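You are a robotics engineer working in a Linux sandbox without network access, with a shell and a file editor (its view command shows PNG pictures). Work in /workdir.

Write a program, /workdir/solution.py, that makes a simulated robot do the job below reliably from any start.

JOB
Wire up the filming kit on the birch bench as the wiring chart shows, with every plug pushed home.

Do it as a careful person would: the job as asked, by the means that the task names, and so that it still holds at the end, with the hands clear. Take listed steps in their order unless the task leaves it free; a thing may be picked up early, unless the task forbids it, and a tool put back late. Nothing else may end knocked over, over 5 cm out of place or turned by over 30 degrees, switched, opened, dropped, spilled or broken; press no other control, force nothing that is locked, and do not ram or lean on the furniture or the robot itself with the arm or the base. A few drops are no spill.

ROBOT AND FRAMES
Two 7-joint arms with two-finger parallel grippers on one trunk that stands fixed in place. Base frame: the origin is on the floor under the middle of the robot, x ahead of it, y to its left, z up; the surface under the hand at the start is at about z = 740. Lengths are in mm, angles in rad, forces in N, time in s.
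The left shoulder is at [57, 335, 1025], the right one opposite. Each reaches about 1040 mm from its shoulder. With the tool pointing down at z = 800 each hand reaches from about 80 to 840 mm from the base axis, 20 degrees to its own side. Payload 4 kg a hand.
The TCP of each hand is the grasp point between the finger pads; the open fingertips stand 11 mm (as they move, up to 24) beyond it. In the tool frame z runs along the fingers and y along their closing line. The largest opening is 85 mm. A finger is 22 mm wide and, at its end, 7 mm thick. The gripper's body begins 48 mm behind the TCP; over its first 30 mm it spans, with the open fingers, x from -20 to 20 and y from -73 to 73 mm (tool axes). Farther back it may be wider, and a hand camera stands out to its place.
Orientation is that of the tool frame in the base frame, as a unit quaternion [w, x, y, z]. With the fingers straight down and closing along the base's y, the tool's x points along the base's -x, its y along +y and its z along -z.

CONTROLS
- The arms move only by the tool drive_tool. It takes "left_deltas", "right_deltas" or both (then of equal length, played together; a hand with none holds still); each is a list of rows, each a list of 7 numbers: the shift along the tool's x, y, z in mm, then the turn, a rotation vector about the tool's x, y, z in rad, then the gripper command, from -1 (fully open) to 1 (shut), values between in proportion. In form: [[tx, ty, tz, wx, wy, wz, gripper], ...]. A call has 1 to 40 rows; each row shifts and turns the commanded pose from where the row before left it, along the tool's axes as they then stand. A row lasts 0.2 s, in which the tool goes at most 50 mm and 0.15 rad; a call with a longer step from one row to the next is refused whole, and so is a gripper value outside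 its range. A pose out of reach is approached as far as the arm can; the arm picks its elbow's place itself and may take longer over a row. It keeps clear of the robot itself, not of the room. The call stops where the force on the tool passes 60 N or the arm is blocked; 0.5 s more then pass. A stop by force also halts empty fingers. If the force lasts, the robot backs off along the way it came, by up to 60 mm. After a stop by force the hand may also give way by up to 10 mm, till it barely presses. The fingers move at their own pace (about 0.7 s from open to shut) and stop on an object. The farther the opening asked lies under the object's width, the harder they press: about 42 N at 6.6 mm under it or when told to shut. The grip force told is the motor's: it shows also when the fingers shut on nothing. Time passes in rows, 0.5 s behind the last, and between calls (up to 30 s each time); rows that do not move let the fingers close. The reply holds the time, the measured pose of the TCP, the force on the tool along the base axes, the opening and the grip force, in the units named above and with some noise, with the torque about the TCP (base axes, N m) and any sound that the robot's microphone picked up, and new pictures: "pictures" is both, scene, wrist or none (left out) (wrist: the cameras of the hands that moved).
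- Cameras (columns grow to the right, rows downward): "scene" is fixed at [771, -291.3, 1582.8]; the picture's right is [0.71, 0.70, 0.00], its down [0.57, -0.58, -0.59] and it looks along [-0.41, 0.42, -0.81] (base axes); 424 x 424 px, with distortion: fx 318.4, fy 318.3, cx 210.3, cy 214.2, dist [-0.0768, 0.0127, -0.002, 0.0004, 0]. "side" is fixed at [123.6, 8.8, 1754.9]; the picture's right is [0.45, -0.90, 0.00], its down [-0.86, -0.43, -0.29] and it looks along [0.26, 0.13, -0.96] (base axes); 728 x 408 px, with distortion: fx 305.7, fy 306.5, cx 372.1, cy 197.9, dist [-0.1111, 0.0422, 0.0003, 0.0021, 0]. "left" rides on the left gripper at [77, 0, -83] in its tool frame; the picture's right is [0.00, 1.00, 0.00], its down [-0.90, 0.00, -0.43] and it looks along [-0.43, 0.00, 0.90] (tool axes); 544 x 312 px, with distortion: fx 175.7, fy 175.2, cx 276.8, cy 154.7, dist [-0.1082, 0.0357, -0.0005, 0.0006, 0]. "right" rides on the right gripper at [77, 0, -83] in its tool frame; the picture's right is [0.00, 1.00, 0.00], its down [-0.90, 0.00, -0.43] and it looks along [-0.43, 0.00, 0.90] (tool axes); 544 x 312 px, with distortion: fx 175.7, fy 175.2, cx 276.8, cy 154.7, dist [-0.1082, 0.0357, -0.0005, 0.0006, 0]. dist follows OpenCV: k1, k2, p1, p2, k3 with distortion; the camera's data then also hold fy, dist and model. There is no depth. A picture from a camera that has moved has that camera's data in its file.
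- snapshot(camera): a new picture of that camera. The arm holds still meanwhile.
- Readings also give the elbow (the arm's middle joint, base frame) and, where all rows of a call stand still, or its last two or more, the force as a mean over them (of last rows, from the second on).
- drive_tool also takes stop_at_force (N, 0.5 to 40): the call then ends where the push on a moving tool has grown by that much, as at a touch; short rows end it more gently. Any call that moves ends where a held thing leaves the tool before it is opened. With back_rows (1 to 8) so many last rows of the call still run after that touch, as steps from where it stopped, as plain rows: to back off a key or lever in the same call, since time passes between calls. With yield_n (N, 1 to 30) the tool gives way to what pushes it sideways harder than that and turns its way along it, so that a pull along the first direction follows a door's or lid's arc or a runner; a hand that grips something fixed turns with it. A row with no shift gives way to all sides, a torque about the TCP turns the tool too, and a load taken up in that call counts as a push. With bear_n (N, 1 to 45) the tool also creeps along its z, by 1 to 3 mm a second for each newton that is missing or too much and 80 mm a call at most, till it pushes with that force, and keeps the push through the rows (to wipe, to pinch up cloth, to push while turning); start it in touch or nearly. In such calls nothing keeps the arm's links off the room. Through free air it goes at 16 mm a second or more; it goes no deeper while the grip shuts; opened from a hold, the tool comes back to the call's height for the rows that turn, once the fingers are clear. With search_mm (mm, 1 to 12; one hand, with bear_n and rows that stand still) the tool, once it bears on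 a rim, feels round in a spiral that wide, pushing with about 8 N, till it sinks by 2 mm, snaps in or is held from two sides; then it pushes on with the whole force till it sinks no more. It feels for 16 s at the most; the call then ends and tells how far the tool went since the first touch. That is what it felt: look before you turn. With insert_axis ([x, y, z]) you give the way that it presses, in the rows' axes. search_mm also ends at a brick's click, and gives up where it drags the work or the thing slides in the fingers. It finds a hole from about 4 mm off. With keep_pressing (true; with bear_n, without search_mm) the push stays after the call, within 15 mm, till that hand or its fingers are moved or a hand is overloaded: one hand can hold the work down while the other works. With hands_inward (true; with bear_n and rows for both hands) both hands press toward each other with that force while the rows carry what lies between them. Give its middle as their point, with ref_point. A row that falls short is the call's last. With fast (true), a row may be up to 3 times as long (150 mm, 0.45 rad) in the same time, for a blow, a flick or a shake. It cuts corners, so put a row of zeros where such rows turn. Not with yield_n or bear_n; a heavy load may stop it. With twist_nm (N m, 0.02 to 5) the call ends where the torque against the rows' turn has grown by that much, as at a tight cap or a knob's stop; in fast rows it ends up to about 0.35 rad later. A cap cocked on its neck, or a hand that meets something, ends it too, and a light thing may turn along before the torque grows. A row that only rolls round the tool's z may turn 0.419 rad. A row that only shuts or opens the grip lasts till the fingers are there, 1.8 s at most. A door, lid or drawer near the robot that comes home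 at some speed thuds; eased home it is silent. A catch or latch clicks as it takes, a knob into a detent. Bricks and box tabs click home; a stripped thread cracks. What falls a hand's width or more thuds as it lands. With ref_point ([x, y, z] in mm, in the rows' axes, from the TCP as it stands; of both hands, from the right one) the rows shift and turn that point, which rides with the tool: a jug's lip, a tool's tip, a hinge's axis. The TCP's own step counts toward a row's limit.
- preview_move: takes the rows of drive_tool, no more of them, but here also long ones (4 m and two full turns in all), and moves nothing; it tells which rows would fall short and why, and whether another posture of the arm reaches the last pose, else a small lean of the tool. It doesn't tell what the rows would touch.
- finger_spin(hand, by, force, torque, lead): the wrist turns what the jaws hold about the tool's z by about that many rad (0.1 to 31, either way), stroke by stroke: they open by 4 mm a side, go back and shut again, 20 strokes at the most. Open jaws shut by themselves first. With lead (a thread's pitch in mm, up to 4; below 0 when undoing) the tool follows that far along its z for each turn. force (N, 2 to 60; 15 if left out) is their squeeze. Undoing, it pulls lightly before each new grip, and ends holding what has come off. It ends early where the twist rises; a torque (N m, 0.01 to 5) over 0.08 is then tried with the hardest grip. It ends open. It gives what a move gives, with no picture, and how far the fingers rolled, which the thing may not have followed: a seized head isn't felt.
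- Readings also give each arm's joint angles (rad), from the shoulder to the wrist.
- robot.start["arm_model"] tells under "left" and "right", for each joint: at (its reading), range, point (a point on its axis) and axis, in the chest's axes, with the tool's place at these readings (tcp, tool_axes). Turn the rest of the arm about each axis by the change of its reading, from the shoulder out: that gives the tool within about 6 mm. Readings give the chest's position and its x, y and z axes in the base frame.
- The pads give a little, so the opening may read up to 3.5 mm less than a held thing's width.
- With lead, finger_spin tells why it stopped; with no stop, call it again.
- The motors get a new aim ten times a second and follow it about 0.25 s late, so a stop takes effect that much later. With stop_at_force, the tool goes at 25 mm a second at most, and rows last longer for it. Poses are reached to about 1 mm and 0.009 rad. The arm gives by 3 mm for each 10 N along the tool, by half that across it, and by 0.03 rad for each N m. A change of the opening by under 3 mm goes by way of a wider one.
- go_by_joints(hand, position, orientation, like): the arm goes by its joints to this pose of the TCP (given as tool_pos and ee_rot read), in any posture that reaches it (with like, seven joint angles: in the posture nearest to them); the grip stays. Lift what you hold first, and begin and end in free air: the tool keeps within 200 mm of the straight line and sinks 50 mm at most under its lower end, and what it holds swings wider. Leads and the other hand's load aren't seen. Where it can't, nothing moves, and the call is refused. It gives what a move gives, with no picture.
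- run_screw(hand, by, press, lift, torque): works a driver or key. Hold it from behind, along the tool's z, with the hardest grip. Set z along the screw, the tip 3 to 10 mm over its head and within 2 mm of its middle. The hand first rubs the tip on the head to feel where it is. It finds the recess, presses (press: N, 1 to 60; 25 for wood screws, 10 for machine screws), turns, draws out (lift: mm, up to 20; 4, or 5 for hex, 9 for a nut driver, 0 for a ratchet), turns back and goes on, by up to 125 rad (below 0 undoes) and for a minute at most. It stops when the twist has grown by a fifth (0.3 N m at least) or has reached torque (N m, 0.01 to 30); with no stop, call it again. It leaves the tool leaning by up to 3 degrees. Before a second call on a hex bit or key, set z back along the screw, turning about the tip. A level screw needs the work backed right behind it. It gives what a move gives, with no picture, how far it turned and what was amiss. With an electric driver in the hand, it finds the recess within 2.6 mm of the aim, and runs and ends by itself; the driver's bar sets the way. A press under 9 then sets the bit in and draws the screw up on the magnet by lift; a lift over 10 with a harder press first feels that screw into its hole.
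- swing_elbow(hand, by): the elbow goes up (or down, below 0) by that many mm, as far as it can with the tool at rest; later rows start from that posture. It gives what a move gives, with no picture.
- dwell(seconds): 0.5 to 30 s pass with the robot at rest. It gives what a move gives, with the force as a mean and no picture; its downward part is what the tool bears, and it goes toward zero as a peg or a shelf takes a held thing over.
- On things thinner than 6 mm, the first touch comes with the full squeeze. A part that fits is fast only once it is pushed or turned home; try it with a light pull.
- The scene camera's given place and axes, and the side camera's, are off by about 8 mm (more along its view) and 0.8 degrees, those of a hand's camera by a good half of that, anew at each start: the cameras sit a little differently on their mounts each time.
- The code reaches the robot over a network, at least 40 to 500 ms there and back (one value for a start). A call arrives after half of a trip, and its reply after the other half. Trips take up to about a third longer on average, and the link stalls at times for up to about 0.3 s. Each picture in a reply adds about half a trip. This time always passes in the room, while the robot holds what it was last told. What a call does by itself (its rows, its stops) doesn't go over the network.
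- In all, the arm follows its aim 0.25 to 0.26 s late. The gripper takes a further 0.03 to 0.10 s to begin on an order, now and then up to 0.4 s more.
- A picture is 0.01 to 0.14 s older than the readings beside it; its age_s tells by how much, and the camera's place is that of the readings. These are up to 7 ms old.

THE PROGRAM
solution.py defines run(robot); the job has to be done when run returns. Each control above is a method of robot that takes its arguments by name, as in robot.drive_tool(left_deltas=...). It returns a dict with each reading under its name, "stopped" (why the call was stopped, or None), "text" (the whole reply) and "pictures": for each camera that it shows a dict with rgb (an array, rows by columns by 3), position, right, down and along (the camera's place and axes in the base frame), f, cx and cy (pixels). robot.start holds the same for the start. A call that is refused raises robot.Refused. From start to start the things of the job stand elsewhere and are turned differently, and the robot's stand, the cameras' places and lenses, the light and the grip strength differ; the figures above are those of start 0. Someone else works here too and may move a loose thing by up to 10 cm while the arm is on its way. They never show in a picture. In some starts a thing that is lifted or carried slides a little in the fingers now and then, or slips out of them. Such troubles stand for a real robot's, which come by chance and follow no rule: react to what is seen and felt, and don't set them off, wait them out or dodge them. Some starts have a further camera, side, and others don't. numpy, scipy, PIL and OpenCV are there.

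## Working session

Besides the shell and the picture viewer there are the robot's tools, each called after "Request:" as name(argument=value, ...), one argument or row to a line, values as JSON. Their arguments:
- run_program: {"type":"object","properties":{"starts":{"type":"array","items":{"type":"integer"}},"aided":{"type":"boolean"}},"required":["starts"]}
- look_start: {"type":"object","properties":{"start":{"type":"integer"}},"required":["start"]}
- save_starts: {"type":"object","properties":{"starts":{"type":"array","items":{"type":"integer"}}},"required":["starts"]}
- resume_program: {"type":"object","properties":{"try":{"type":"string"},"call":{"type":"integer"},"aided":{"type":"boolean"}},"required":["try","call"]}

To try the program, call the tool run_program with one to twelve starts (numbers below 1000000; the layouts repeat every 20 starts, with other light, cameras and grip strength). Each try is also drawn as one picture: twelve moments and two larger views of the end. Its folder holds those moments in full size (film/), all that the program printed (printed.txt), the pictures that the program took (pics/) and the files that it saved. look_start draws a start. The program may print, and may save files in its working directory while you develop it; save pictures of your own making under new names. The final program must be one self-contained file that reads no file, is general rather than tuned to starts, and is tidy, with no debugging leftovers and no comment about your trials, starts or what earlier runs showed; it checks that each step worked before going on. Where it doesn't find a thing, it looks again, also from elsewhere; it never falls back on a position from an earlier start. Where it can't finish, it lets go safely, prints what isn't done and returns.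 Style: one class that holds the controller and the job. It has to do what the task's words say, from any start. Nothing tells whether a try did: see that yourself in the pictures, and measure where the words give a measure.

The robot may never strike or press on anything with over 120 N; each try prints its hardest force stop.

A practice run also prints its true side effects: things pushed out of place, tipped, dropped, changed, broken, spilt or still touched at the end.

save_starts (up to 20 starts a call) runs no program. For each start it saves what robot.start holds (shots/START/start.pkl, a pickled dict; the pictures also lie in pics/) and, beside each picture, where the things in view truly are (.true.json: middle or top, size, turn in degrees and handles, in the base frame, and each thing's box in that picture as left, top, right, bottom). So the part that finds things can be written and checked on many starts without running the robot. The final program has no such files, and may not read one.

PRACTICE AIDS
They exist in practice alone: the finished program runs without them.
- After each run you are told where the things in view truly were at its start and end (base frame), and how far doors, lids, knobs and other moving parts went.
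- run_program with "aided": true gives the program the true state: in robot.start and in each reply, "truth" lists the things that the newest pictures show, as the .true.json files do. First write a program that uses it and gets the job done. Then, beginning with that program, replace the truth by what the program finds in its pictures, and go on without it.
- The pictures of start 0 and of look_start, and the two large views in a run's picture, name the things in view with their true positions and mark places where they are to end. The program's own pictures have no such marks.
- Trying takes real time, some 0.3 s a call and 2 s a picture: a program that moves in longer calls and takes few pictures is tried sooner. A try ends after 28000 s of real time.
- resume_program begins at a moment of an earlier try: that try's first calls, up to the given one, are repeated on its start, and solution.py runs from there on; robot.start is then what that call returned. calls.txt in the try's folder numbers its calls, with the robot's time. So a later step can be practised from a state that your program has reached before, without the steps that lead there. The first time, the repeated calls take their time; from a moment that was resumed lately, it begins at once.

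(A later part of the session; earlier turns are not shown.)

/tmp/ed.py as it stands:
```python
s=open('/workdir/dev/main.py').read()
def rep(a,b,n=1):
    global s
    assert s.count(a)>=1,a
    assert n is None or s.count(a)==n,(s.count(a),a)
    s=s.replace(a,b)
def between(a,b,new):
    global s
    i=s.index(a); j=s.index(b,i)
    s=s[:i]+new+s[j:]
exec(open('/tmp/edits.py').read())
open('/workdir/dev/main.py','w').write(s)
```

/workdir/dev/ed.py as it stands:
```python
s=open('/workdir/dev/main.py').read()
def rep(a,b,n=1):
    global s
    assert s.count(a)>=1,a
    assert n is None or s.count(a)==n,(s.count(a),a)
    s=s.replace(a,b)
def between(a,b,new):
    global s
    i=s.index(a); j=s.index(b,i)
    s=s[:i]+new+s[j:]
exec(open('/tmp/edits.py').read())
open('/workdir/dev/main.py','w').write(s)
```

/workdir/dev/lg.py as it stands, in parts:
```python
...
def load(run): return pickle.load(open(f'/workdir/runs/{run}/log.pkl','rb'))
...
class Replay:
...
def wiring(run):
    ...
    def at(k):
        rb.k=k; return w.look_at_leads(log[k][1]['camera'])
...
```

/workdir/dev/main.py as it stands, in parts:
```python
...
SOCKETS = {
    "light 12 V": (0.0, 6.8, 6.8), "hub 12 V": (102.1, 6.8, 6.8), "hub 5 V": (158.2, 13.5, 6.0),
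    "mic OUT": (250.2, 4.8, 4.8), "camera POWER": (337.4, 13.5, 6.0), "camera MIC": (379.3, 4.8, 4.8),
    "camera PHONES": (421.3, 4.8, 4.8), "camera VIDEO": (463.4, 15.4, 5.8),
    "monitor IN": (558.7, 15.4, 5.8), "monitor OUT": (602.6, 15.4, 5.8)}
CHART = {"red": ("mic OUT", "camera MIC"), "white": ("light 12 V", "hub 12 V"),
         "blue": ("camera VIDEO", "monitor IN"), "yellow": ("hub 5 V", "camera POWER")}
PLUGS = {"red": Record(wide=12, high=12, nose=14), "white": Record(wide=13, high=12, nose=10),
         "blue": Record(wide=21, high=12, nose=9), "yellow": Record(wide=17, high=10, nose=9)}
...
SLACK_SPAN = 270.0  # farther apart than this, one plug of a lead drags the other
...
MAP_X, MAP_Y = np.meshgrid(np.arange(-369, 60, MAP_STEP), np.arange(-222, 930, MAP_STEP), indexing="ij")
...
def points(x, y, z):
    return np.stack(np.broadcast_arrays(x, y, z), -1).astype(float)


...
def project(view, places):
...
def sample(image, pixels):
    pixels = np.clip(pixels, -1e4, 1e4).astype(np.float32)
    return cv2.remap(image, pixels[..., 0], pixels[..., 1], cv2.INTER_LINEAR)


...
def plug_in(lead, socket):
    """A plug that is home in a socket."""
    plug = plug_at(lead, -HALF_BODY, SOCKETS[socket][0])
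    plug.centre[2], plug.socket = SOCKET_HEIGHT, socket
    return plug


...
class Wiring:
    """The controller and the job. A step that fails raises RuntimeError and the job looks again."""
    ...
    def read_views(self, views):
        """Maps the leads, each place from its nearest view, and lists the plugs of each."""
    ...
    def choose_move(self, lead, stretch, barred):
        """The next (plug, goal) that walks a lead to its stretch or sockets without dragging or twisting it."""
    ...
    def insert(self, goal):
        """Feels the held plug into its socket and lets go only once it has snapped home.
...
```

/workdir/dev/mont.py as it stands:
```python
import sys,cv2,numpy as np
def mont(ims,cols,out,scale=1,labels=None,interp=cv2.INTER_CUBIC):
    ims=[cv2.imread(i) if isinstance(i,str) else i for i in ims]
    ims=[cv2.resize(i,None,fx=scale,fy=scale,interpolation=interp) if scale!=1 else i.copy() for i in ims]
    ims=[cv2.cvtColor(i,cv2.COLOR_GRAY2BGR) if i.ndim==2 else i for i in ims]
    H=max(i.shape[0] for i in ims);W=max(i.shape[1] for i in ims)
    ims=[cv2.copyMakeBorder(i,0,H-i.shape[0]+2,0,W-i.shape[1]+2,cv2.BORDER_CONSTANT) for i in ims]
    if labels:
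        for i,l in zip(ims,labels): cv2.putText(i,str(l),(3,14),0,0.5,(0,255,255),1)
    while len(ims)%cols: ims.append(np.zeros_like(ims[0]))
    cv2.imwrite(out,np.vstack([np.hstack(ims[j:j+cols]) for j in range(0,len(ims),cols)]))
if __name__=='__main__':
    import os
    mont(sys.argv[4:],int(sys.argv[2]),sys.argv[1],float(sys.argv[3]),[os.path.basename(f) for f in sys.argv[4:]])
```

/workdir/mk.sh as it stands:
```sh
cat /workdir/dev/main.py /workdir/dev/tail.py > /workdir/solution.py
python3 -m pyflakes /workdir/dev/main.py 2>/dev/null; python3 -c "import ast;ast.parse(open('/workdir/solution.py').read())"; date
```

View /workdir/v/a.png

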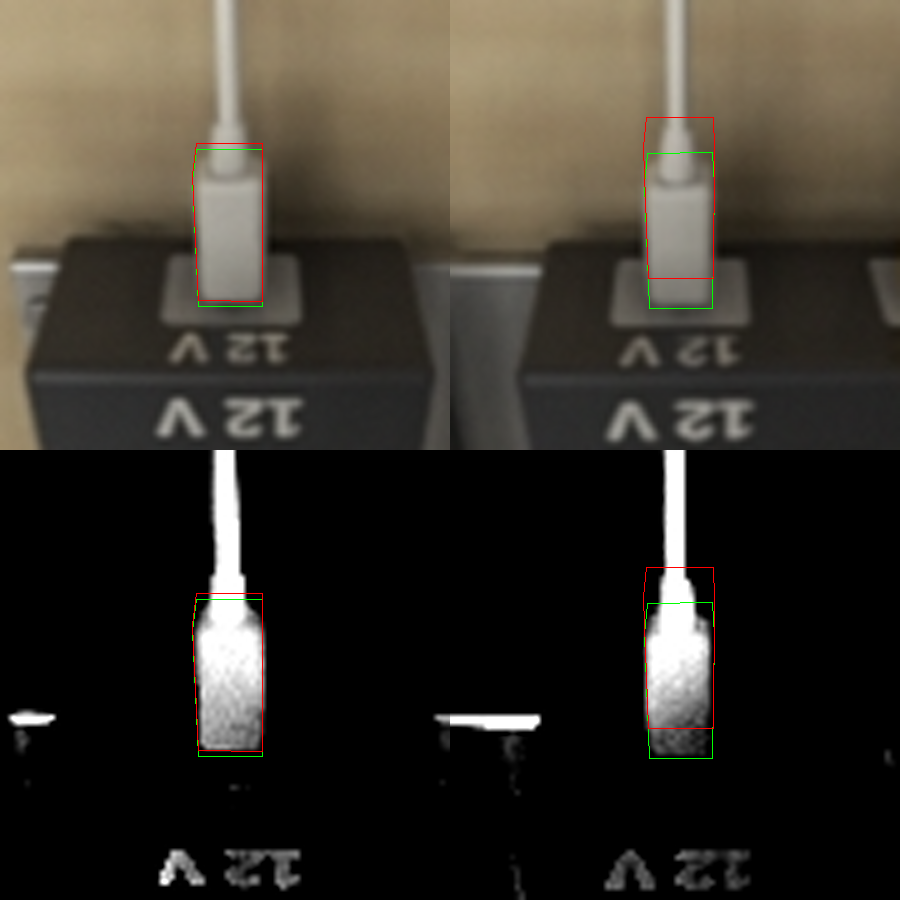

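```bash
cd /workdir; cat > dev/margin.py <<'EOF'
import sys,glob,os; sys.path.insert(0,'/workdir/dev')
from lg import *
for d in sys.argv[1:]:
    run=os.path.basename(d); w=wiring(run)
    views=[w.at(k) for k in w.ks[-2:]]
    out=[]
    for lead,socks in CHART.items():
        for s in socks:
            v=min(views,key=lambda v:abs(v.place[1]-SOCKETS[s][0]))
            top=plug_in(lead,s).centre+points(*np.mgrid[-13:-1:2.0,-3:3.1:2.0],PLUGS[lead].high/2)
            out.append(f"{lead[0]}{sample(v.colours[lead],project(v,top)).mean():.2f}")
    print(run,' '.join(out),flush=True)
EOF
python dev/margin.py runs/015_* runs/020_* runs/021_*
```

```text
015_start30 r1.00 r0.99 w0.71 w0.89 b1.00 b1.00 y1.00 y1.00
015_start31 r0.99 r0.99 w0.93 w0.86 b1.00 b1.00 y1.00 y1.00
015_start32 r0.99 r0.97 w1.00 w1.00 b1.00 b1.00 y1.00 y0.99
015_start33 r1.00 r0.99 w0.97 w0.97 b1.00 b1.00 y1.00 y1.00
015_start34 r0.99 r0.99 w1.00 w0.97 b1.00 b1.00 y1.00 y1.00
015_start35 r0.98 r0.99 w0.99 w0.89 b1.00 b1.00 y1.00 y1.00
015_start36 r1.00 r0.98 w0.91 w0.88 b1.00 b1.00 y1.00 y1.00
015_start37 r0.99 r0.99 w1.00 w0.99 b1.00 b1.00 y1.00 y1.00
015_start38 r0.99 r0.99 w0.97 w0.89 b1.00 b1.00 y1.00 y1.00
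015_start39 r0.94 r0.99 w1.00 w1.00 b1.00 b1.00 y1.00 y1.00
020_start41 r0.99 r0.99 w0.97 w0.93 b1.00 b1.00 y1.00 y1.00
020_start42 r0.98 r0.99 w0.89 w0.77 b1.00 b1.00 y1.00 y1.00
020_start43 r0.98 r0.99 w0.98 w0.91 b1.00 b1.00 y1.00 y1.00
020_start44 r0.99 r0.99 w0.92 w0.86 b1.00 b1.00 y1.00 y1.00
020_start45 r1.00 r0.98 w0.93 w0.99 b1.00 b1.00 y1.00 y0.99
020_start46 r0.97 r0.99 w1.00 w1.00 b1.00 b1.00 y1.00 y1.00
020_start47 r0.99 r1.00 w1.00 w0.98 b1.00 b1.00 y1.00 y1.00
020_start48 r0.97 r0.99 w0.85 w0.85 b1.00 b1.00 y1.00 y1.00
020_start53 r0.99 r0.99 w0.98 w0.95 b1.00 b1.00 y1.00 y1.00
020_start73 r0.99 r0.98 w0.99 w1.00 b1.00 b1.00 y1.00 y1.00
021_start49 r0.98 r0.99 w0.96 w0.93 b1.00 b1.00 y1.00 y1.00
021_start50 r0.99 r1.00 w0.95 w0.93 b1.00 b1.00 y1.00 y1.00
021_start51 r0.99 r1.00 w0.95 w0.99 b1.00 b1.00 y1.00 y1.00
021_start52 r0.98 r0.99 w0.93 w0.88 b1.00 b1.00 y1.00 y1.00
021_start54 r0.99 r0.98 w0.99 w0.91 b1.00 b1.00 y1.00 y1.00
021_start55 r0.97 r0.99 w0.99 w0.97 b1.00 b1.00 y1.00 y1.00
021_start56 r0.99 r0.99 w1.00 w1.00 b1.00 b1.00 y1.00 y1.00
021_start57 r0.99 r0.99 w0.99 w0.98 b1.00 b1.00 y1.00 y0.99
021_start58 r1.00 r0.97 w1.00 w1.00 b1.00 b1.00 y1.00 y0.99
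021_start59 r0.98 r0.98 w1.00 w1.00 b1.00 b1.00 y1.00 y1.00
021_start60 r0.99 r0.99 w0.99 w0.83 b1.00 b1.00 y1.00 y1.00
021_start93 r0.99 r0.99 w1.00 w0.91 b1.00 b1.00 y1.00 y1.00
```

```bash
cd /workdir; cmp <(head -c $(stat -c %s dev/main.py) solution.py) dev/main.py && echo same; cp dev/main.py dev/main_v4.py; cat > /tmp/edits.py <<'EOF'
rep('''    @staticmethod
    def shows_plugged(view, lead, socket):
''','''    def shows_plugged(self, view, lead, socket):
''')
rep('''project(view, top)).mean() > 0.5''','''project(view, top)).mean() > (0.25 if socket in self.home else 0.5)''')
rep('''    def grips(self, plug):
''','''    def other_leads(self, lead):
        """A map of all leads but one."""
        return cv2.medianBlur(np.max([self.maps[other] for other in CHART if other != lead], 0), 3)

    def grips(self, plug):
''')
rep('''        others = np.max([self.maps[lead] for lead in CHART if lead != plug.lead], 0)
        crowded = cv2.dilate(cv2.medianBlur(others, 3), np.ones((25, 25)))
''','''        crowded = cv2.dilate(self.other_leads(plug.lead), np.ones((25, 25)))
''')
rep('''        cramped = [not place.socket and place.centre[0] > -26 for place in places]
''','''        cramped = [not place.socket and place.centre[0] > -26 for place in places]
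        others = points(MAP_X, MAP_Y, 0.0)[(self.other_leads(lead) > 0.5) & (MAP_X < -15)]
        leeway = cdist([place.centre for place in places], others).min(1, initial=np.inf) - 30
''')
rep('''                    cost += max(np.linalg.norm(apart) - SLACK_SPAN, 0) / 20 + max(65 - abs(apart[1]), 0) / 15
''','''                    drag = max(np.linalg.norm(apart) - SLACK_SPAN, 0)
                    cost += drag / 20 + np.clip(drag - leeway[other], 0, drag) / 6 + max(65 - abs(apart[1]), 0) / 15
''')
EOF
python dev/ed.py; cat > dev/cmpmoves.py <<'EOF'
import sys,re,os; sys.path.insert(0,'/workdir/dev')
import lg, main_v4
from lg import *
import main as new
for d in sys.argv[1:]:
    run=os.path.basename(d); w=wiring(run); task=None; filled=set(); n=0
    old=main_v4.Wiring.choose_move
    lines=open(f'runs/{run}/log.txt').read().split('\n')
    sv=None
    for l in lines:
        m=re.match(r'\[(\d+) \d+s\] (\w+) (.*)',l)
        if not m: continue
        k,name,rest=int(m[1]),m[2],m[3]
        if name=='survey': sv=k; done=False
        if name=='choose_task':
            t=re.match(r'\((\w+) (None|\((-?\d+) (-?\d+)\))',rest); task=(t[1],None if t[2]=='None' else (int(t[3]),int(t[4])))
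        if name=='choose_move' and not done:
            done=True; lead=re.search(r'<(\w+)',rest)
            if not lead: continue
            t=task if task and task[0]==lead[1] else (lead[1],None)
            ks=[sv]
            while w.log[ks[0]-1][0]=='snapshot': ks.insert(0,ks[0]-1)
            w.filled=set(filled); w.home=set(filled); w.state=w.log[ks[0]-1][2]
            w.read_views([w.at(j) for j in ks])
            if len(w.plugs[t[0]])==2:
                a=old(w,*t,set()); b=w.choose_move(*t,set()); n+=1
                f=lambda m: m and f"{m[1].centre[:2].round()}>{m[2].centre[:2].round()}"
                if f(a)!=f(b): print(run,sv,t,[p.centre[:2].round().tolist() for p in w.plugs[t[0]]],'old',f(a),'new',f(b),flush=True)
            g=re.search(r'0d (\w+ [\w ]+)>\)',rest)
            if g: filled.add(g[1])
    print(run,n,flush=True)
EOF
(python dev/cmpmoves.py runs/021_start54 runs/021_start51 runs/021_start49 runs/021_start60 > /tmp/c1.txt 2>&1 &) ; python dev/cmpmoves.py runs/020_start41 runs/020_start44 runs/021_start93 runs/021_start57; sleep 20; cat /tmp/c1.txt
```

```text
same
020_start41 25
020_start44 27
021_start93 21
021_start57 26
021_start54 437 ('red', None) [[-158.0, 354.0], [-62.0, 597.0]] old [-158.  354.]>[-85. 280.] new [-62. 597.]>[-85. 405.]
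021_start54 26
021_start51 290 ('white', None) [[-58.0, 282.0], [-105.0, 234.0]] old [-105.  234.]>[-15.   0.] new [-105.  234.]>[-85.  30.]
021_start51 22
021_start49 68 ('white', (-180, -55)) [[-82.0, 188.0], [-162.0, 279.0]] old [-82. 188.]>[-85.   5.] new [-82. 188.]>[-85.  30.]
021_start49 23
021_start60 23
```

```bash
cd /workdir; sh mk.sh
```

```text
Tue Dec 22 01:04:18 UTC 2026
```

Request:
run_program(
  starts=[61,62,63,64,65,66,67,68,69,71,72,74],
)

```text
start 61: the program ran to its end; ended at 887 s after 531 calls; force stops 0; side effects: none; picture: runs/022_start61/film.png
truly, at the start (base frame, mm): red lead middle [246.0, 267.0, 741.0]; red plug middle [373.0, 289.0, 746.0], turned -106.0 degrees; red plug middle [342.0, 181.0, 746.0], turned -106.0 degrees; white lead middle [421.0, 7.0, 744.0]; white plug middle [547.0, 21.0, 748.0], turned -110.0 degrees; white plug middle [509.0, -85.0, 746.0], turned -110.0 degrees; blue lead middle [307.0, -165.0, 743.0]; blue plug middle [414.0, -98.0, 746.0], turned -84.0 degrees; blue plug middle [425.0, -210.0, 746.0], turned -84.0 degrees; yellow lead middle [396.0, -388.0, 742.0]; yellow plug middle [488.0, -300.0, 745.0], turned -73.0 degrees; yellow plug middle [521.0, -407.0, 745.0], turned -73.0 degrees; wiring chart middle [841.0, 6.0, 978.0], turned -91.0 degrees
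truly, at the end (base frame, mm): red lead middle [438.0, -11.0, 755.0]; red plug middle [552.0, 54.0, 770.0], turned -90.0 degrees; red plug middle [552.0, -75.0, 770.0], turned -90.0 degrees; white lead middle [437.0, -273.0, 756.0]; white plug middle [550.0, -223.0, 771.0], turned -90.0 degrees; white plug middle [550.0, -325.0, 771.0], turned -90.0 degrees; blue lead middle [437.0, 184.0, 757.0]; blue plug middle [549.0, 233.0, 771.0], turned -90.0 degrees; blue plug middle [549.0, 138.0, 771.0], turned -90.0 degrees; yellow lead middle [441.0, -78.0, 758.0]; yellow plug middle [549.0, 12.0, 771.0], turned -90.0 degrees; yellow plug middle [549.0, -167.0, 771.0], turned -90.0 degrees; wiring chart middle [841.0, 6.0, 978.0], turned -91.0 degrees
All four leads are plugged in as the chart shows.

start 62: the program ran to its end; ended at 1068 s after 533 calls; force stops 0; side effects: none; picture: runs/022_start62/film.png
truly, at the start (base frame, mm): red lead middle [489.0, 268.0, 743.0]; red plug middle [615.0, 297.0, 746.0], turned -103.0 degrees; red plug middle [590.0, 188.0, 746.0], turned -103.0 degrees; white lead middle [443.0, 128.0, 743.0]; white plug middle [567.0, 104.0, 746.0], turned -127.0 degrees; white plug middle [500.0, 14.0, 746.0], turned -127.0 degrees; blue lead middle [471.0, -82.0, 743.0]; blue plug middle [593.0, -47.0, 746.0], turned -100.0 degrees; blue plug middle [573.0, -157.0, 746.0], turned -100.0 degrees; yellow lead middle [444.0, -242.0, 742.0]; yellow plug middle [570.0, -230.0, 745.0], turned -111.0 degrees; yellow plug middle [531.0, -335.0, 745.0], turned -111.0 degrees
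truly, at the end (base frame, mm): red lead middle [538.0, -11.0, 755.0]; red plug middle [652.0, 54.0, 770.0], turned -90.0 degrees; red plug middle [652.0, -75.0, 770.0], turned -90.0 degrees; white lead middle [537.0, -270.0, 758.0]; white plug middle [650.0, -325.0, 769.0], turned 90.0 degrees; white plug middle [649.0, -223.0, 771.0], turned 90.0 degrees; blue lead middle [537.0, 183.0, 756.0]; blue plug middle [649.0, 233.0, 770.0], turned -90.0 degrees; blue plug middle [649.0, 138.0, 771.0], turned -90.0 degrees; yellow lead middle [541.0, -76.0, 758.0]; yellow plug middle [649.0, 12.0, 771.0], turned -90.0 degrees; yellow plug middle [649.0, -167.0, 771.0], turned -90.0 degrees; wiring chart middle [934.0, 20.0, 978.0], turned -90.0 degrees
Setback: the red plug did not snap into mic OUT.
All four leads are plugged in as the chart shows.

start 63: the program ran to its end; ended at 973 s after 505 calls; force stops 0; side effects: none; picture: runs/022_start63/film.png
truly, at the start (base frame, mm): red lead middle [388.0, 306.0, 740.0]; red plug middle [501.0, 368.0, 746.0], turned -87.0 degrees; red plug middle [507.0, 256.0, 746.0], turned -87.0 degrees; white lead middle [534.0, 69.0, 743.0]; white plug middle [646.0, 123.0, 746.0], turned -89.0 degrees; white plug middle [649.0, 11.0, 746.0], turned -89.0 degrees; blue lead middle [550.0, -17.0, 744.0]; blue plug middle [647.0, 65.0, 746.0], turned -76.0 degrees; blue plug middle [673.0, -44.0, 746.0], turned -77.0 degrees; yellow lead middle [554.0, -284.0, 742.0]; yellow plug middle [628.0, -182.0, 745.0], turned -62.0 degrees; yellow plug middle [681.0, -280.0, 745.0], turned -62.0 degrees
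truly, at the end (base frame, mm): red lead middle [588.0, 88.0, 755.0]; red plug middle [702.0, 154.0, 770.0], turned -90.0 degrees; red plug middle [702.0, 25.0, 770.0], turned -90.0 degrees; white lead middle [587.0, -172.0, 756.0]; white plug middle [699.0, -123.0, 771.0], turned -90.0 degrees; white plug middle [700.0, -225.0, 771.0], turned -90.0 degrees; blue lead middle [587.0, 283.0, 755.0]; blue plug middle [699.0, 333.0, 771.0], turned -90.0 degrees; blue plug middle [699.0, 238.0, 770.0], turned -90.0 degrees; yellow lead middle [591.0, 23.0, 758.0]; yellow plug middle [699.0, 112.0, 771.0], turned -90.0 degrees; yellow plug middle [699.0, -67.0, 771.0], turned -90.0 degrees; wiring chart middle [994.0, 125.0, 978.0], turned -90.0 degrees
All four leads are plugged in as the chart shows.

start 64: the program ran to its end; ended at 1121 s after 562 calls; force stops 0; side effects: none; picture: runs/022_start64/film.png
truly, at the start (base frame, mm): red lead middle [361.0, 234.0, 743.0]; red plug middle [489.0, 239.0, 746.0], turned -113.0 degrees; red plug middle [445.0, 136.0, 746.0], turned -113.0 degrees; white lead middle [247.0, 77.0, 743.0]; white plug middle [370.0, 108.0, 746.0], turned -102.0 degrees; white plug middle [347.0, -1.0, 746.0], turned -102.0 degrees; blue lead middle [372.0, -23.0, 743.0]; blue plug middle [498.0, -19.0, 746.0], turned -115.0 degrees; blue plug middle [453.0, -120.0, 746.0], turned -114.0 degrees; yellow lead middle [273.0, -257.0, 742.0]; yellow plug middle [398.0, -234.0, 745.0], turned -106.0 degrees; yellow plug middle [367.0, -342.0, 745.0], turned -106.0 degrees; wiring chart middle [787.0, 27.0, 978.0], turned -88.0 degrees
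truly, at the end (base frame, mm): red lead middle [388.0, -11.0, 755.0]; red plug middle [502.0, 54.0, 770.0], turned -90.0 degrees; red plug middle [502.0, -75.0, 770.0], turned -90.0 degrees; white lead middle [387.0, -271.0, 756.0]; white plug middle [500.0, -223.0, 771.0], turned -90.0 degrees; white plug middle [500.0, -325.0, 771.0], turned -90.0 degrees; blue lead middle [387.0, 184.0, 757.0]; blue plug middle [499.0, 233.0, 771.0], turned -90.0 degrees; blue plug middle [499.0, 138.0, 771.0], turned -90.0 degrees; yellow lead middle [391.0, -77.0, 758.0]; yellow plug middle [499.0, 12.0, 771.0], turned -90.0 degrees; yellow plug middle [499.0, -167.0, 771.0], turned -90.0 degrees; wiring chart middle [787.0, 27.0, 978.0], turned -88.0 degrees
All four leads are plugged in as the chart shows.

start 65: the program ran to its end; ended at 949 s after 514 calls; force stops 0; side effects: none; picture: runs/022_start65/film.png
truly, at the start (base frame, mm): red lead middle [347.0, 231.0, 743.0]; red plug middle [474.0, 254.0, 746.0], turned -105.0 degrees; red plug middle [444.0, 146.0, 746.0], turned -105.0 degrees; white lead middle [278.0, -122.0, 743.0]; white plug middle [379.0, -62.0, 746.0], turned -93.0 degrees; white plug middle [404.0, -174.0, 746.0], turned -87.0 degrees; blue lead middle [294.0, -124.0, 745.0]; blue plug middle [420.0, -132.0, 746.0], turned -122.0 degrees; blue plug middle [364.0, -230.0, 746.0], turned -117.0 degrees; yellow lead middle [316.0, -366.0, 742.0]; yellow plug middle [439.0, -335.0, 745.0], turned -102.0 degrees; yellow plug middle [415.0, -445.0, 745.0], turned -102.0 degrees; wiring chart middle [790.0, -32.0, 978.0], turned -89.0 degrees
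truly, at the end (base frame, mm): red lead middle [388.0, -62.0, 755.0]; red plug middle [502.0, 4.0, 770.0], turned -90.0 degrees; red plug middle [502.0, -125.0, 770.0], turned -90.0 degrees; white lead middle [387.0, -322.0, 756.0]; white plug middle [500.0, -273.0, 771.0], turned -90.0 degrees; white plug middle [500.0, -375.0, 771.0], turned -90.0 degrees; blue lead middle [387.0, 134.0, 757.0]; blue plug middle [499.0, 183.0, 771.0], turned -90.0 degrees; blue plug middle [499.0, 88.0, 771.0], turned -90.0 degrees; yellow lead middle [391.0, -128.0, 758.0]; yellow plug middle [499.0, -38.0, 771.0], turned -90.0 degrees; yellow plug middle [499.0, -217.0, 771.0], turned -90.0 degrees; wiring chart middle [790.0, -32.0, 978.0], turned -89.0 degrees
All four leads are plugged in as the chart shows.

start 66: the program ran to its end; ended at 826 s after 441 calls; force stops 0; side effects: none; picture: runs/022_start66/film.png
truly, at the start (base frame, mm): red lead middle [480.0, 226.0, 743.0]; red plug middle [592.0, 290.0, 746.0], turned -86.0 degrees; red plug middle [600.0, 178.0, 746.0], turned -86.0 degrees; white lead middle [438.0, 46.0, 743.0]; white plug middle [562.0, 73.0, 746.0], turned -104.0 degrees; white plug middle [535.0, -36.0, 746.0], turned -104.0 degrees; blue lead middle [567.0, -124.0, 743.0]; blue plug middle [689.0, -93.0, 746.0], turned -102.0 degrees; blue plug middle [666.0, -202.0, 746.0], turned -102.0 degrees; yellow lead middle [470.0, -265.0, 742.0]; yellow plug middle [587.0, -216.0, 745.0], turned -93.0 degrees; yellow plug middle [580.0, -328.0, 745.0], turned -93.0 degrees
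truly, at the end (base frame, mm): red lead middle [588.0, -12.0, 755.0]; red plug middle [702.0, 54.0, 770.0], turned -90.0 degrees; red plug middle [702.0, -75.0, 770.0], turned -90.0 degrees; white lead middle [587.0, -272.0, 757.0]; white plug middle [700.0, -223.0, 771.0], turned -90.0 degrees; white plug middle [700.0, -325.0, 771.0], turned -90.0 degrees; blue lead middle [587.0, 187.0, 757.0]; blue plug middle [699.0, 233.0, 771.0], turned -90.0 degrees; blue plug middle [699.0, 138.0, 771.0], turned -90.0 degrees; yellow lead middle [591.0, -76.0, 758.0]; yellow plug middle [699.0, 12.0, 771.0], turned -90.0 degrees; yellow plug middle [699.0, -167.0, 771.0], turned -90.0 degrees; wiring chart middle [994.0, 6.0, 978.0], turned -91.0 degrees
All four leads are plugged in as the chart shows.

start 67: the program ran to its end; ended at 971 s after 570 calls; force stops 0; side effects: none; picture: runs/022_start67/film.png
truly, at the start (base frame, mm): red lead middle [417.0, 393.0, 743.0]; red plug middle [545.0, 387.0, 746.0], turned -118.0 degrees; red plug middle [492.0, 288.0, 746.0], turned -118.0 degrees; white lead middle [400.0, 189.0, 743.0]; white plug middle [513.0, 247.0, 746.0], turned -89.0 degrees; white plug middle [515.0, 135.0, 746.0], turned -89.0 degrees; blue lead middle [345.0, 12.0, 743.0]; blue plug middle [468.0, 41.0, 746.0], turned -103.0 degrees; blue plug middle [443.0, -68.0, 746.0], turned -103.0 degrees; yellow lead middle [363.0, -177.0, 742.0]; yellow plug middle [483.0, -137.0, 745.0], turned -98.0 degrees; yellow plug middle [468.0, -248.0, 745.0], turned -98.0 degrees; wiring chart middle [832.0, 101.0, 978.0], turned -91.0 degrees
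truly, at the end (base frame, mm): red lead middle [438.0, 87.0, 755.0]; red plug middle [552.0, 154.0, 770.0], turned -90.0 degrees; red plug middle [552.0, 25.0, 770.0], turned -90.0 degrees; white lead middle [437.0, -173.0, 756.0]; white plug middle [550.0, -123.0, 771.0], turned -90.0 degrees; white plug middle [549.0, -225.0, 771.0], turned -90.0 degrees; blue lead middle [437.0, 283.0, 757.0]; blue plug middle [549.0, 333.0, 771.0], turned -90.0 degrees; blue plug middle [549.0, 238.0, 771.0], turned -90.0 degrees; yellow lead middle [441.0, 23.0, 758.0]; yellow plug middle [549.0, 112.0, 771.0], turned -90.0 degrees; yellow plug middle [549.0, -67.0, 771.0], turned -90.0 degrees; wiring chart middle [832.0, 101.0, 978.0], turned -91.0 degrees
All four leads are plugged in as the chart shows.

start 68: the program ran to its end; ended at 896 s after 476 calls; force stops 0; side effects: none; picture: runs/022_start68/film.png
truly, at the start (base frame, mm): red lead middle [450.0, 278.0, 743.0]; red plug middle [579.0, 282.0, 746.0], turned -114.0 degrees; red plug middle [533.0, 179.0, 746.0], turned -114.0 degrees; white lead middle [401.0, 52.0, 743.0]; white plug middle [523.0, 86.0, 746.0], turned -101.0 degrees; white plug middle [503.0, -25.0, 746.0], turned -100.0 degrees; blue lead middle [494.0, -46.0, 743.0]; blue plug middle [621.0, -50.0, 746.0], turned -118.0 degrees; blue plug middle [568.0, -149.0, 746.0], turned -118.0 degrees; yellow lead middle [437.0, -322.0, 742.0]; yellow plug middle [547.0, -260.0, 745.0], turned -86.0 degrees; yellow plug middle [554.0, -372.0, 745.0], turned -86.0 degrees
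truly, at the end (base frame, mm): red lead middle [538.0, -12.0, 755.0]; red plug middle [652.0, 54.0, 770.0], turned -90.0 degrees; red plug middle [652.0, -75.0, 770.0], turned -90.0 degrees; white lead middle [537.0, -271.0, 756.0]; white plug middle [649.0, -223.0, 771.0], turned -90.0 degrees; white plug middle [649.0, -325.0, 771.0], turned -90.0 degrees; blue lead middle [537.0, 184.0, 757.0]; blue plug middle [649.0, 233.0, 771.0], turned -90.0 degrees; blue plug middle [649.0, 138.0, 771.0], turned -90.0 degrees; yellow lead middle [541.0, -78.0, 758.0]; yellow plug middle [649.0, 12.0, 771.0], turned -90.0 degrees; yellow plug middle [649.0, -167.0, 770.0], turned -90.0 degrees; wiring chart middle [933.0, 13.0, 978.0], turned -91.0 degrees
All four leads are plugged in as the chart shows.

start 69: the program ran to its end; ended at 1113 s after 527 calls; force stops 0; side effects: none; picture: runs/022_start69/film.png
truly, at the start (base frame, mm): red lead middle [365.0, 257.0, 743.0]; red plug middle [494.0, 254.0, 746.0], turned -117.0 degrees; red plug middle [443.0, 154.0, 746.0], turned -117.0 degrees; white lead middle [406.0, 61.0, 743.0]; white plug middle [532.0, 66.0, 746.0], turned -114.0 degrees; white plug middle [488.0, -36.0, 746.0], turned -114.0 degrees; blue lead middle [429.0, -138.0, 744.0]; blue plug middle [541.0, -78.0, 746.0], turned -88.0 degrees; blue plug middle [545.0, -190.0, 746.0], turned -88.0 degrees; yellow lead middle [336.0, -173.0, 742.0]; yellow plug middle [458.0, -138.0, 745.0], turned -100.0 degrees; yellow plug middle [438.0, -248.0, 745.0], turned -100.0 degrees; wiring chart middle [886.0, 35.0, 978.0], turned -92.0 degrees
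truly, at the end (base frame, mm): red lead middle [488.0, -11.0, 755.0]; red plug middle [602.0, 54.0, 770.0], turned -90.0 degrees; red plug middle [602.0, -75.0, 770.0], turned -90.0 degrees; white lead middle [487.0, -271.0, 757.0]; white plug middle [599.0, -223.0, 771.0], turned -90.0 degrees; white plug middle [599.0, -325.0, 771.0], turned -90.0 degrees; blue lead middle [487.0, 184.0, 757.0]; blue plug middle [599.0, 233.0, 771.0], turned -90.0 degrees; blue plug middle [599.0, 138.0, 771.0], turned -90.0 degrees; yellow lead middle [491.0, -76.0, 759.0]; yellow plug middle [599.0, 12.0, 771.0], turned -90.0 degrees; yellow plug middle [599.0, -167.0, 771.0], turned -90.0 degrees; wiring chart middle [886.0, 35.0, 978.0], turned -92.0 degrees
All four leads are plugged in as the chart shows.

start 71: the program ran to its end; ended at 1335 s after 642 calls; force stops 0; side effects: none; picture: runs/022_start71/film.png
truly, at the start (base frame, mm): red lead middle [506.0, 76.0, 743.0]; red plug middle [583.0, 179.0, 746.0], turned -62.0 degrees; red plug middle [635.0, 80.0, 746.0], turned -62.0 degrees; white lead middle [423.0, -133.0, 743.0]; white plug middle [480.0, -20.0, 746.0], turned -53.0 degrees; white plug middle [547.0, -109.0, 746.0], turned -53.0 degrees; blue lead middle [536.0, -112.0, 743.0]; blue plug middle [660.0, -84.0, 746.0], turned -103.0 degrees; blue plug middle [634.0, -193.0, 746.0], turned -103.0 degrees; yellow lead middle [478.0, -330.0, 742.0]; yellow plug middle [571.0, -243.0, 745.0], turned -73.0 degrees; yellow plug middle [603.0, -350.0, 745.0], turned -73.0 degrees
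truly, at the end (base frame, mm): red lead middle [588.0, -12.0, 755.0]; red plug middle [702.0, 54.0, 770.0], turned -90.0 degrees; red plug middle [702.0, -75.0, 770.0], turned -90.0 degrees; white lead middle [587.0, -272.0, 756.0]; white plug middle [700.0, -223.0, 771.0], turned -90.0 degrees; white plug middle [700.0, -325.0, 771.0], turned -90.0 degrees; blue lead middle [587.0, 184.0, 757.0]; blue plug middle [699.0, 233.0, 771.0], turned -90.0 degrees; blue plug middle [699.0, 138.0, 771.0], turned -90.0 degrees; yellow lead middle [591.0, -78.0, 758.0]; yellow plug middle [699.0, 12.0, 771.0], turned -90.0 degrees; yellow plug middle [699.0, -167.0, 771.0], turned -90.0 degrees; wiring chart middle [987.0, 5.0, 978.0], turned -92.0 degrees
All four leads are plugged in as the chart shows.

start 72: the program ran to its end; ended at 841 s after 500 calls; force stops 0; side effects: none; picture: runs/022_start72/film.png
truly, at the start (base frame, mm): red lead middle [393.0, 267.0, 744.0]; red plug middle [491.0, 354.0, 746.0], turned -71.0 degrees; red plug middle [518.0, 249.0, 746.0], turned -73.0 degrees; white lead middle [456.0, 165.0, 743.0]; white plug middle [582.0, 182.0, 746.0], turned -110.0 degrees; white plug middle [546.0, 75.0, 746.0], turned -108.0 degrees; blue lead middle [407.0, -87.0, 743.0]; blue plug middle [497.0, 3.0, 746.0], turned -71.0 degrees; blue plug middle [533.0, -103.0, 746.0], turned -71.0 degrees; yellow lead middle [511.0, -187.0, 742.0]; yellow plug middle [628.0, -140.0, 745.0], turned -94.0 degrees; yellow plug middle [620.0, -252.0, 745.0], turned -94.0 degrees
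truly, at the end (base frame, mm): red lead middle [538.0, 88.0, 756.0]; red plug middle [652.0, 154.0, 770.0], turned -90.0 degrees; red plug middle [652.0, 25.0, 770.0], turned -90.0 degrees; white lead middle [537.0, -174.0, 757.0]; white plug middle [649.0, -123.0, 771.0], turned -90.0 degrees; white plug middle [649.0, -225.0, 771.0], turned -90.0 degrees; blue lead middle [537.0, 283.0, 757.0]; blue plug middle [649.0, 333.0, 771.0], turned -90.0 degrees; blue plug middle [649.0, 238.0, 771.0], turned -90.0 degrees; yellow lead middle [541.0, 22.0, 756.0]; yellow plug middle [649.0, 112.0, 771.0], turned -90.0 degrees; yellow plug middle [649.0, -67.0, 771.0], turned -90.0 degrees; wiring chart middle [940.0, 100.0, 978.0], turned -90.0 degrees
All four leads are plugged in as the chart shows.

start 74: the program ran to its end; ended at 938 s after 510 calls; force stops 0; side effects: none; picture: runs/022_start74/film.png
truly, at the start (base frame, mm): red lead middle [446.0, 341.0, 743.0]; red plug middle [575.0, 341.0, 746.0], turned -116.0 degrees; red plug middle [527.0, 240.0, 746.0], turned -116.0 degrees; white lead middle [341.0, 1.0, 743.0]; white plug middle [415.0, 104.0, 746.0], turned -62.0 degrees; white plug middle [468.0, 5.0, 746.0], turned -62.0 degrees; blue lead middle [405.0, -255.0, 744.0]; blue plug middle [514.0, -182.0, 746.0], turned -79.0 degrees; blue plug middle [520.0, -293.0, 746.0], turned -80.0 degrees; yellow lead middle [471.0, -291.0, 742.0]; yellow plug middle [590.0, -243.0, 745.0], turned -94.0 degrees; yellow plug middle [579.0, -355.0, 745.0], turned -94.0 degrees; wiring chart middle [884.0, 20.0, 978.0], turned -90.0 degrees
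truly, at the end (base frame, mm): red lead middle [488.0, -11.0, 755.0]; red plug middle [602.0, 54.0, 770.0], turned -90.0 degrees; red plug middle [602.0, -75.0, 770.0], turned -90.0 degrees; white lead middle [487.0, -276.0, 757.0]; white plug middle [600.0, -223.0, 771.0], turned -90.0 degrees; white plug middle [600.0, -325.0, 771.0], turned -90.0 degrees; blue lead middle [487.0, 184.0, 757.0]; blue plug middle [599.0, 233.0, 771.0], turned -90.0 degrees; blue plug middle [599.0, 138.0, 771.0], turned -90.0 degrees; yellow lead middle [491.0, -78.0, 756.0]; yellow plug middle [599.0, 12.0, 771.0], turned -90.0 degrees; yellow plug middle [599.0, -167.0, 771.0], turned -90.0 degrees; wiring chart middle [884.0, 20.0, 978.0], turned -90.0 degrees
All four leads are plugged in as the chart shows.
```

```bash
cd /workdir; grep -E "pop|thud|left the tool|SETBACK|REFUSED|tug|tip_over|guess_plug|Traceback" runs/022_*/log.txt | cut -c1-170; python dev/sm.py 022_start62 022_start71 | cut -c1-260; grep -B9 SETBACK runs/022_start62/log.txt | cut -c1-200; ls shots | tr '\n' ' '; ls shots/1 shots/1/pics
```

```text
runs/022_start61/log.txt:[213 382s] tug None 
runs/022_start62/log.txt:[346 654s] SETBACK the red plug did not snap into mic OUT
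runs/022_start64/log.txt:[249 523s] tug None 
runs/022_start68/log.txt:[87 199s] REFUSED go_by_joints it found no way there; nothing moved
runs/022_start69/log.txt:[45 107s] REFUSED go_by_joints it found no way there; nothing moved
runs/022_start74/log.txt:[365 715s] REFUSED go_by_joints it found no way there; nothing moved
022_start62 25 moves 
  (white (-180 -55)): [-165,344/-30>-85,230 l.00] [-92,420/20>-60,-20 r.45] [-78,201/20>-160,55 r.00] [-94,26/20>-85,-145 r.00] [-148,63/40>-85,-70 r.00] 
  (red (635 770)): [-51,624/-10>-85,755 l.00] [-75,516/-40>-85,655 l.00J] 
  (blue None): [-70,279/-10>-85,405 l.00] [-87,171/-40>-85,305 l.15] [-81,405/10>-15,559 l.15] [-76,310/-40>-15,463 l.30] 
  (red None): [-78,759/20>-85,705 l.00] [-81,656/10>-85,405 l.00] [-82,694/50>-85,605 l.00] [-78,406/-30>-85,330 l.00] [-84,600/40>-85,405 l.00] [-82,332/0>-15,250 l.15] p2 p2 p2 p2 p2 p2 !!346:the red plug did not snap into mic OUT 
  (red None): [-80,255/0>-15,250 l.15] p2 [-78,410/20>-15,379 l.15] p2 
  (yellow None): [-94,94/-20>-85,205 r.00] [-132,-9/-40>-85,80 r.00J] [-84,204/10>-15,337 l.15] [-80,86/-40>-15,158 r.15J] 
  (white None): [-81,-74/-10>-15,102 r.15] [-81,-147/-50>-15,0 r.15J]
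022_start71 33 moves 
  L{(white, blue): (-224)} 
  (red (635 770)): [-132,504/30>-85,655 l.00] [-76,411/-40>-85,505 l.30] [-78,656/20>-85,755 l.00] [-81,510/-40>-85,655 l.00J] 
  L{(white, blue): (-224)} 
  (white (450 580)): [-236,308/40>-85,455 l.00] [-154,228/-40>-85,380 l.15] [-82,452/0>-85,555 l.00] [-78,380/-20>-85,455 l.00] 
  (blue (160 290)): [-78,132/-10>-85,180 r.00] 
  (yellow (-180 -55)): [-112,-24/20>-85,-145 r.00] [-140,80/40>-85,-70 r.00] 
  (white None): [-81,454/10>-85,305 l.00] [-82,550/40>-85,380 l.00] [-81,304/0>-85,80 r.00J] [-86,357/50>-85,130 r.15J] [-78,75/0>-15,0 r.15] [-78,132/10>-15,102 r.15] 
  (blue None): [-52,242/-10>-85,380 l.15] [-81,182/-30>-85,305 l.15] [-81,380/0>-15,559 l.15] [-74,309/-40>-15,463 l.30] 
  (red None): [-81,754/10>-85,705 l.00] [-81,656/10>-85,405 l.00] [-82,694/50>-85,605 l.00] [-78,405/-40>-85,330 l.15] [-84,600/40>-85,405 l.00] [-81,332/0>-15,250 l.30] p2 [-80,406/10>-15,379 l.15] 
  (yellow None): [-84,-70/-10>-85,155 r.15] [-93,-108/-50>-85,55 r.00J] [-81,158/10>-85,305 l.45] [-80,62/-30>-15,158 r.15J] [-81,303/20>-15,337 l.15]
[329 620s] fit_fingers {lean=0.15 offset=[-5.39, 0.0, 20.57] opening=26.00} 
[335 631s] take None open 11.9 F [0.5, 0.0, -0.2] {lean=0.15 offset=[-5.92, -0.0, 20.34] opening=26.00}
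[341 644s]     drive_tool {'bear_n': 18.0} ['the left tool went since the first touch: [8.2, -0.5, -0.1]', 'stopped in row 3 (left hand): it sank and bears again, or is held from two sides; the comman
[341 644s] push (False 6.09) 
[342 646s] push (False 5.59) 
[343 648s] push (False 7.09) 
[344 650s] push (False 8.79) 
[345 652s] push (False 9.69) 
[346 654s] push (False 10.89) 
[346 654s] SETBACK the red plug did not snap into mic OUT
0 1 10 11 12 13 14 15 16 17 18 19 2 3 4 5 6 7 8 9 shots/1:
pics
start.pkl

shots/1/pics:
000_left.json
000_left.png
000_left.true.json
000_right.json
000_right.png
000_right.true.json
000_scene.json
000_scene.png
000_scene.true.json
000_side.json
000_side.png
000_side.true.json
```

```bash
cd /workdir; cat > /tmp/ch.py <<'EOF'
import pickle,glob,json,numpy as np,cv2
ims=[]
for i in range(20):
    d=f'/workdir/shots/{i}'
    try: s=pickle.load(open(d+'/start.pkl','rb'))
    except Exception: 
        d=f'/workdir/shots/{i+20}'; s=pickle.load(open(d+'/start.pkl','rb'))
    p=s['pictures']['scene']; rgb=np.array(p['rgb'])
    f=[f for f in glob.glob(d+'/**/*scene*.true.json',recursive=True)][0]
    t=json.load(open(f)); t=t if isinstance(t,list) else t.get('things',t)
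    if i==0: print(str(t)[-500:])
    a=rgb[120:400,280:424,::-1]
    a=cv2.rotate(cv2.resize(a,None,fx=1.5,fy=1.5,interpolation=cv2.INTER_CUBIC),cv2.ROTATE_90_COUNTERCLOCKWISE)
    cv2.putText(a,str(i),(4,20),0,0.7,(0,255,255),2); ims.append(a)
cv2.imwrite('/workdir/v/a.png',np.vstack([np.hstack(ims[k:k+4]) for k in range(0,20,4)]))
EOF
python /tmp/ch.py
```

```text
plug', 'centre': [412.0, -75.0, 745.0], 'size': [17.0, 10.0, 49.0], 'yaw': -80.0, 'tilt': 90, 'foot_top_z': [740.0, 750.0], 'box': [169, 267, 183, 278]}, {'name': 'yellow plug', 'centre': [431.0, -185.0, 745.0], 'size': [17.0, 10.0, 49.0], 'yaw': -80.0, 'tilt': 90, 'foot_top_z': [740.0, 750.0], 'box': [143, 296, 159, 309]}, {'name': 'wiring chart', 'centre': [787.0, 158.0, 978.0], 'size': [420.0, 193.0, 265.0], 'yaw': -89.0, 'tilt': 0, 'foot_top_z': [845.0, 1110.0], 'box': [258, 192, 432, 385]}]
```

```bash
cd /workdir; cat > /tmp/ch.py <<'EOF'
import pickle,glob,json,numpy as np,cv2
ims=[]
for i in range(20):
    d=f'/workdir/shots/{i}'
    s=pickle.load(open(d+'/start.pkl','rb'))
    p=s['pictures']['scene']; rgb=np.array(p['rgb'])[...,::-1]
    t=[]
    for f in glob.glob(d+'/pics/*.true.json'):
        j=json.load(open(f)); t+= j if isinstance(j,list) else j.get('things',[])
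    c=[x for x in t if x['name']=='wiring chart']
    if not c: ims.append(np.zeros((220,320,3),np.uint8)); print('no chart in view',i); continue
    c=c[0]; C=np.array(c['centre']); yaw=np.radians(c['yaw']+90)
    u=np.array([np.sin(yaw),-np.cos(yaw),0]); n=np.array([np.cos(yaw),np.sin(yaw),0]); v=-(n*0.57+np.array([0,0,0.82]))
    b,a=np.mgrid[-165:165:1.5,-240:240:1.5]
    P=C+a[...,None]*u+b[...,None]*v
    best=None
    for name,p in s['pictures'].items():
        q=(P-np.array(p['position']))@np.array([p['right'],p['down'],p['along']]).T
        x,y=q[...,0]/q[...,2],q[...,1]/q[...,2]; r2=x*x+y*y; k=p['dist']; g=1+k[0]*r2+k[1]*r2*r2
        U=(x*g*p['f']+p['cx']).astype(np.float32); V=(y*g*p['f']+p['cy']).astype(np.float32)
        im=cv2.remap(np.ascontiguousarray(np.array(p['rgb'])[...,::-1]),U,V,cv2.INTER_CUBIC)
        sc=(im.sum(2)>0).mean()*(q[...,2].min()>0)*(1.0 if name=='side' else 0.9 if name=='scene' else 0)
        if best is None or sc>best[0]: best=(sc,im)
    im=best[1]; cv2.putText(im,str(i),(4,20),0,0.7,(0,255,255),2); ims.append(im)
cv2.imwrite('/workdir/v/a.png',np.vstack([np.hstack(ims[k:k+4]) for k in range(0,20,4)]))
EOF
python /tmp/ch.py; for r in 61:213 64:249; do s=${r%:*}; k=${r#*:}; grep -B7 "tug None" runs/022_start$s/log.txt | cut -c1-330; done
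```

```text
no chart in view 2
no chart in view 3
no chart in view 6
no chart in view 8
no chart in view 10
no chart in view 11
no chart in view 12
no chart in view 13
no chart in view 16
no chart in view 18
[188 328s] take None open 16.7 F [1.0, -0.4, -0.1] {lean=0.00 offset=[-3.1, 0.0, 20.07] opening=31.00}
[196 354s]     go_by_joints {'hand': 'right'} []
[199 357s] survey None <red -84.0,657.0 10d score=0.97> <red -84.0,732.0 0d score=0.97> <white -54.0,241.5 -20d score=0.96> <white -16.5,343.5 -20d score=0.89> <yellow -84.0,-145.5 -10d score=0.93> <yellow -85.5,-70.5 -10d score=0.93>
[199 357s] find_layers {} 
[199 357s] choose_task (white None) 
[199 357s] choose_arm (left {lean=0.00 offset=[-3.0, 0.0, 23.2] opening=18.00} None) 
[206 370s] take None open 2.0 F [-0.5, 0.9, 4.6] {lean=0.00 offset=[-0.01, 0.0, 21.97] opening=22.00}
[213 382s] tug None 
[214 454s] take None open 11.9 F [-0.4, 0.2, -1.0] {lean=0.00 offset=[-3.22, -0.0, 19.05] opening=26.00}
[223 468s] survey None <red -82.5,730.5 10d score=0.96> <red -81.0,655.5 10d score=0.95> <white -153.0,-150.0 -30d score=0.94> <white -82.5,-75.0 -30d score=0.90> <blue -60.0,205.5 -20d score=0.94> <blue -16.5,304.5 -30d score=0.93> <yellow -84.0,4.5 0d score=0.90> <yellow -117.0,91.5 -10d score=0.87>
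[230 494s]     go_by_joints {'hand': 'right'} []
[233 495s] find_layers {('white', 'yellow'): np.float64(-201.5)} 
[233 495s] choose_task (blue None) 
[233 495s] choose_arm (left {lean=0.00 offset=[-3.0, 0.0, 23.2] opening=18.00} None) 
[242 512s] take None open 3.7 F [-0.5, -0.1, 1.7] {lean=0.00 offset=[0.42, 0.0, 21.95] opening=22.00}
[249 523s] tug None 
```

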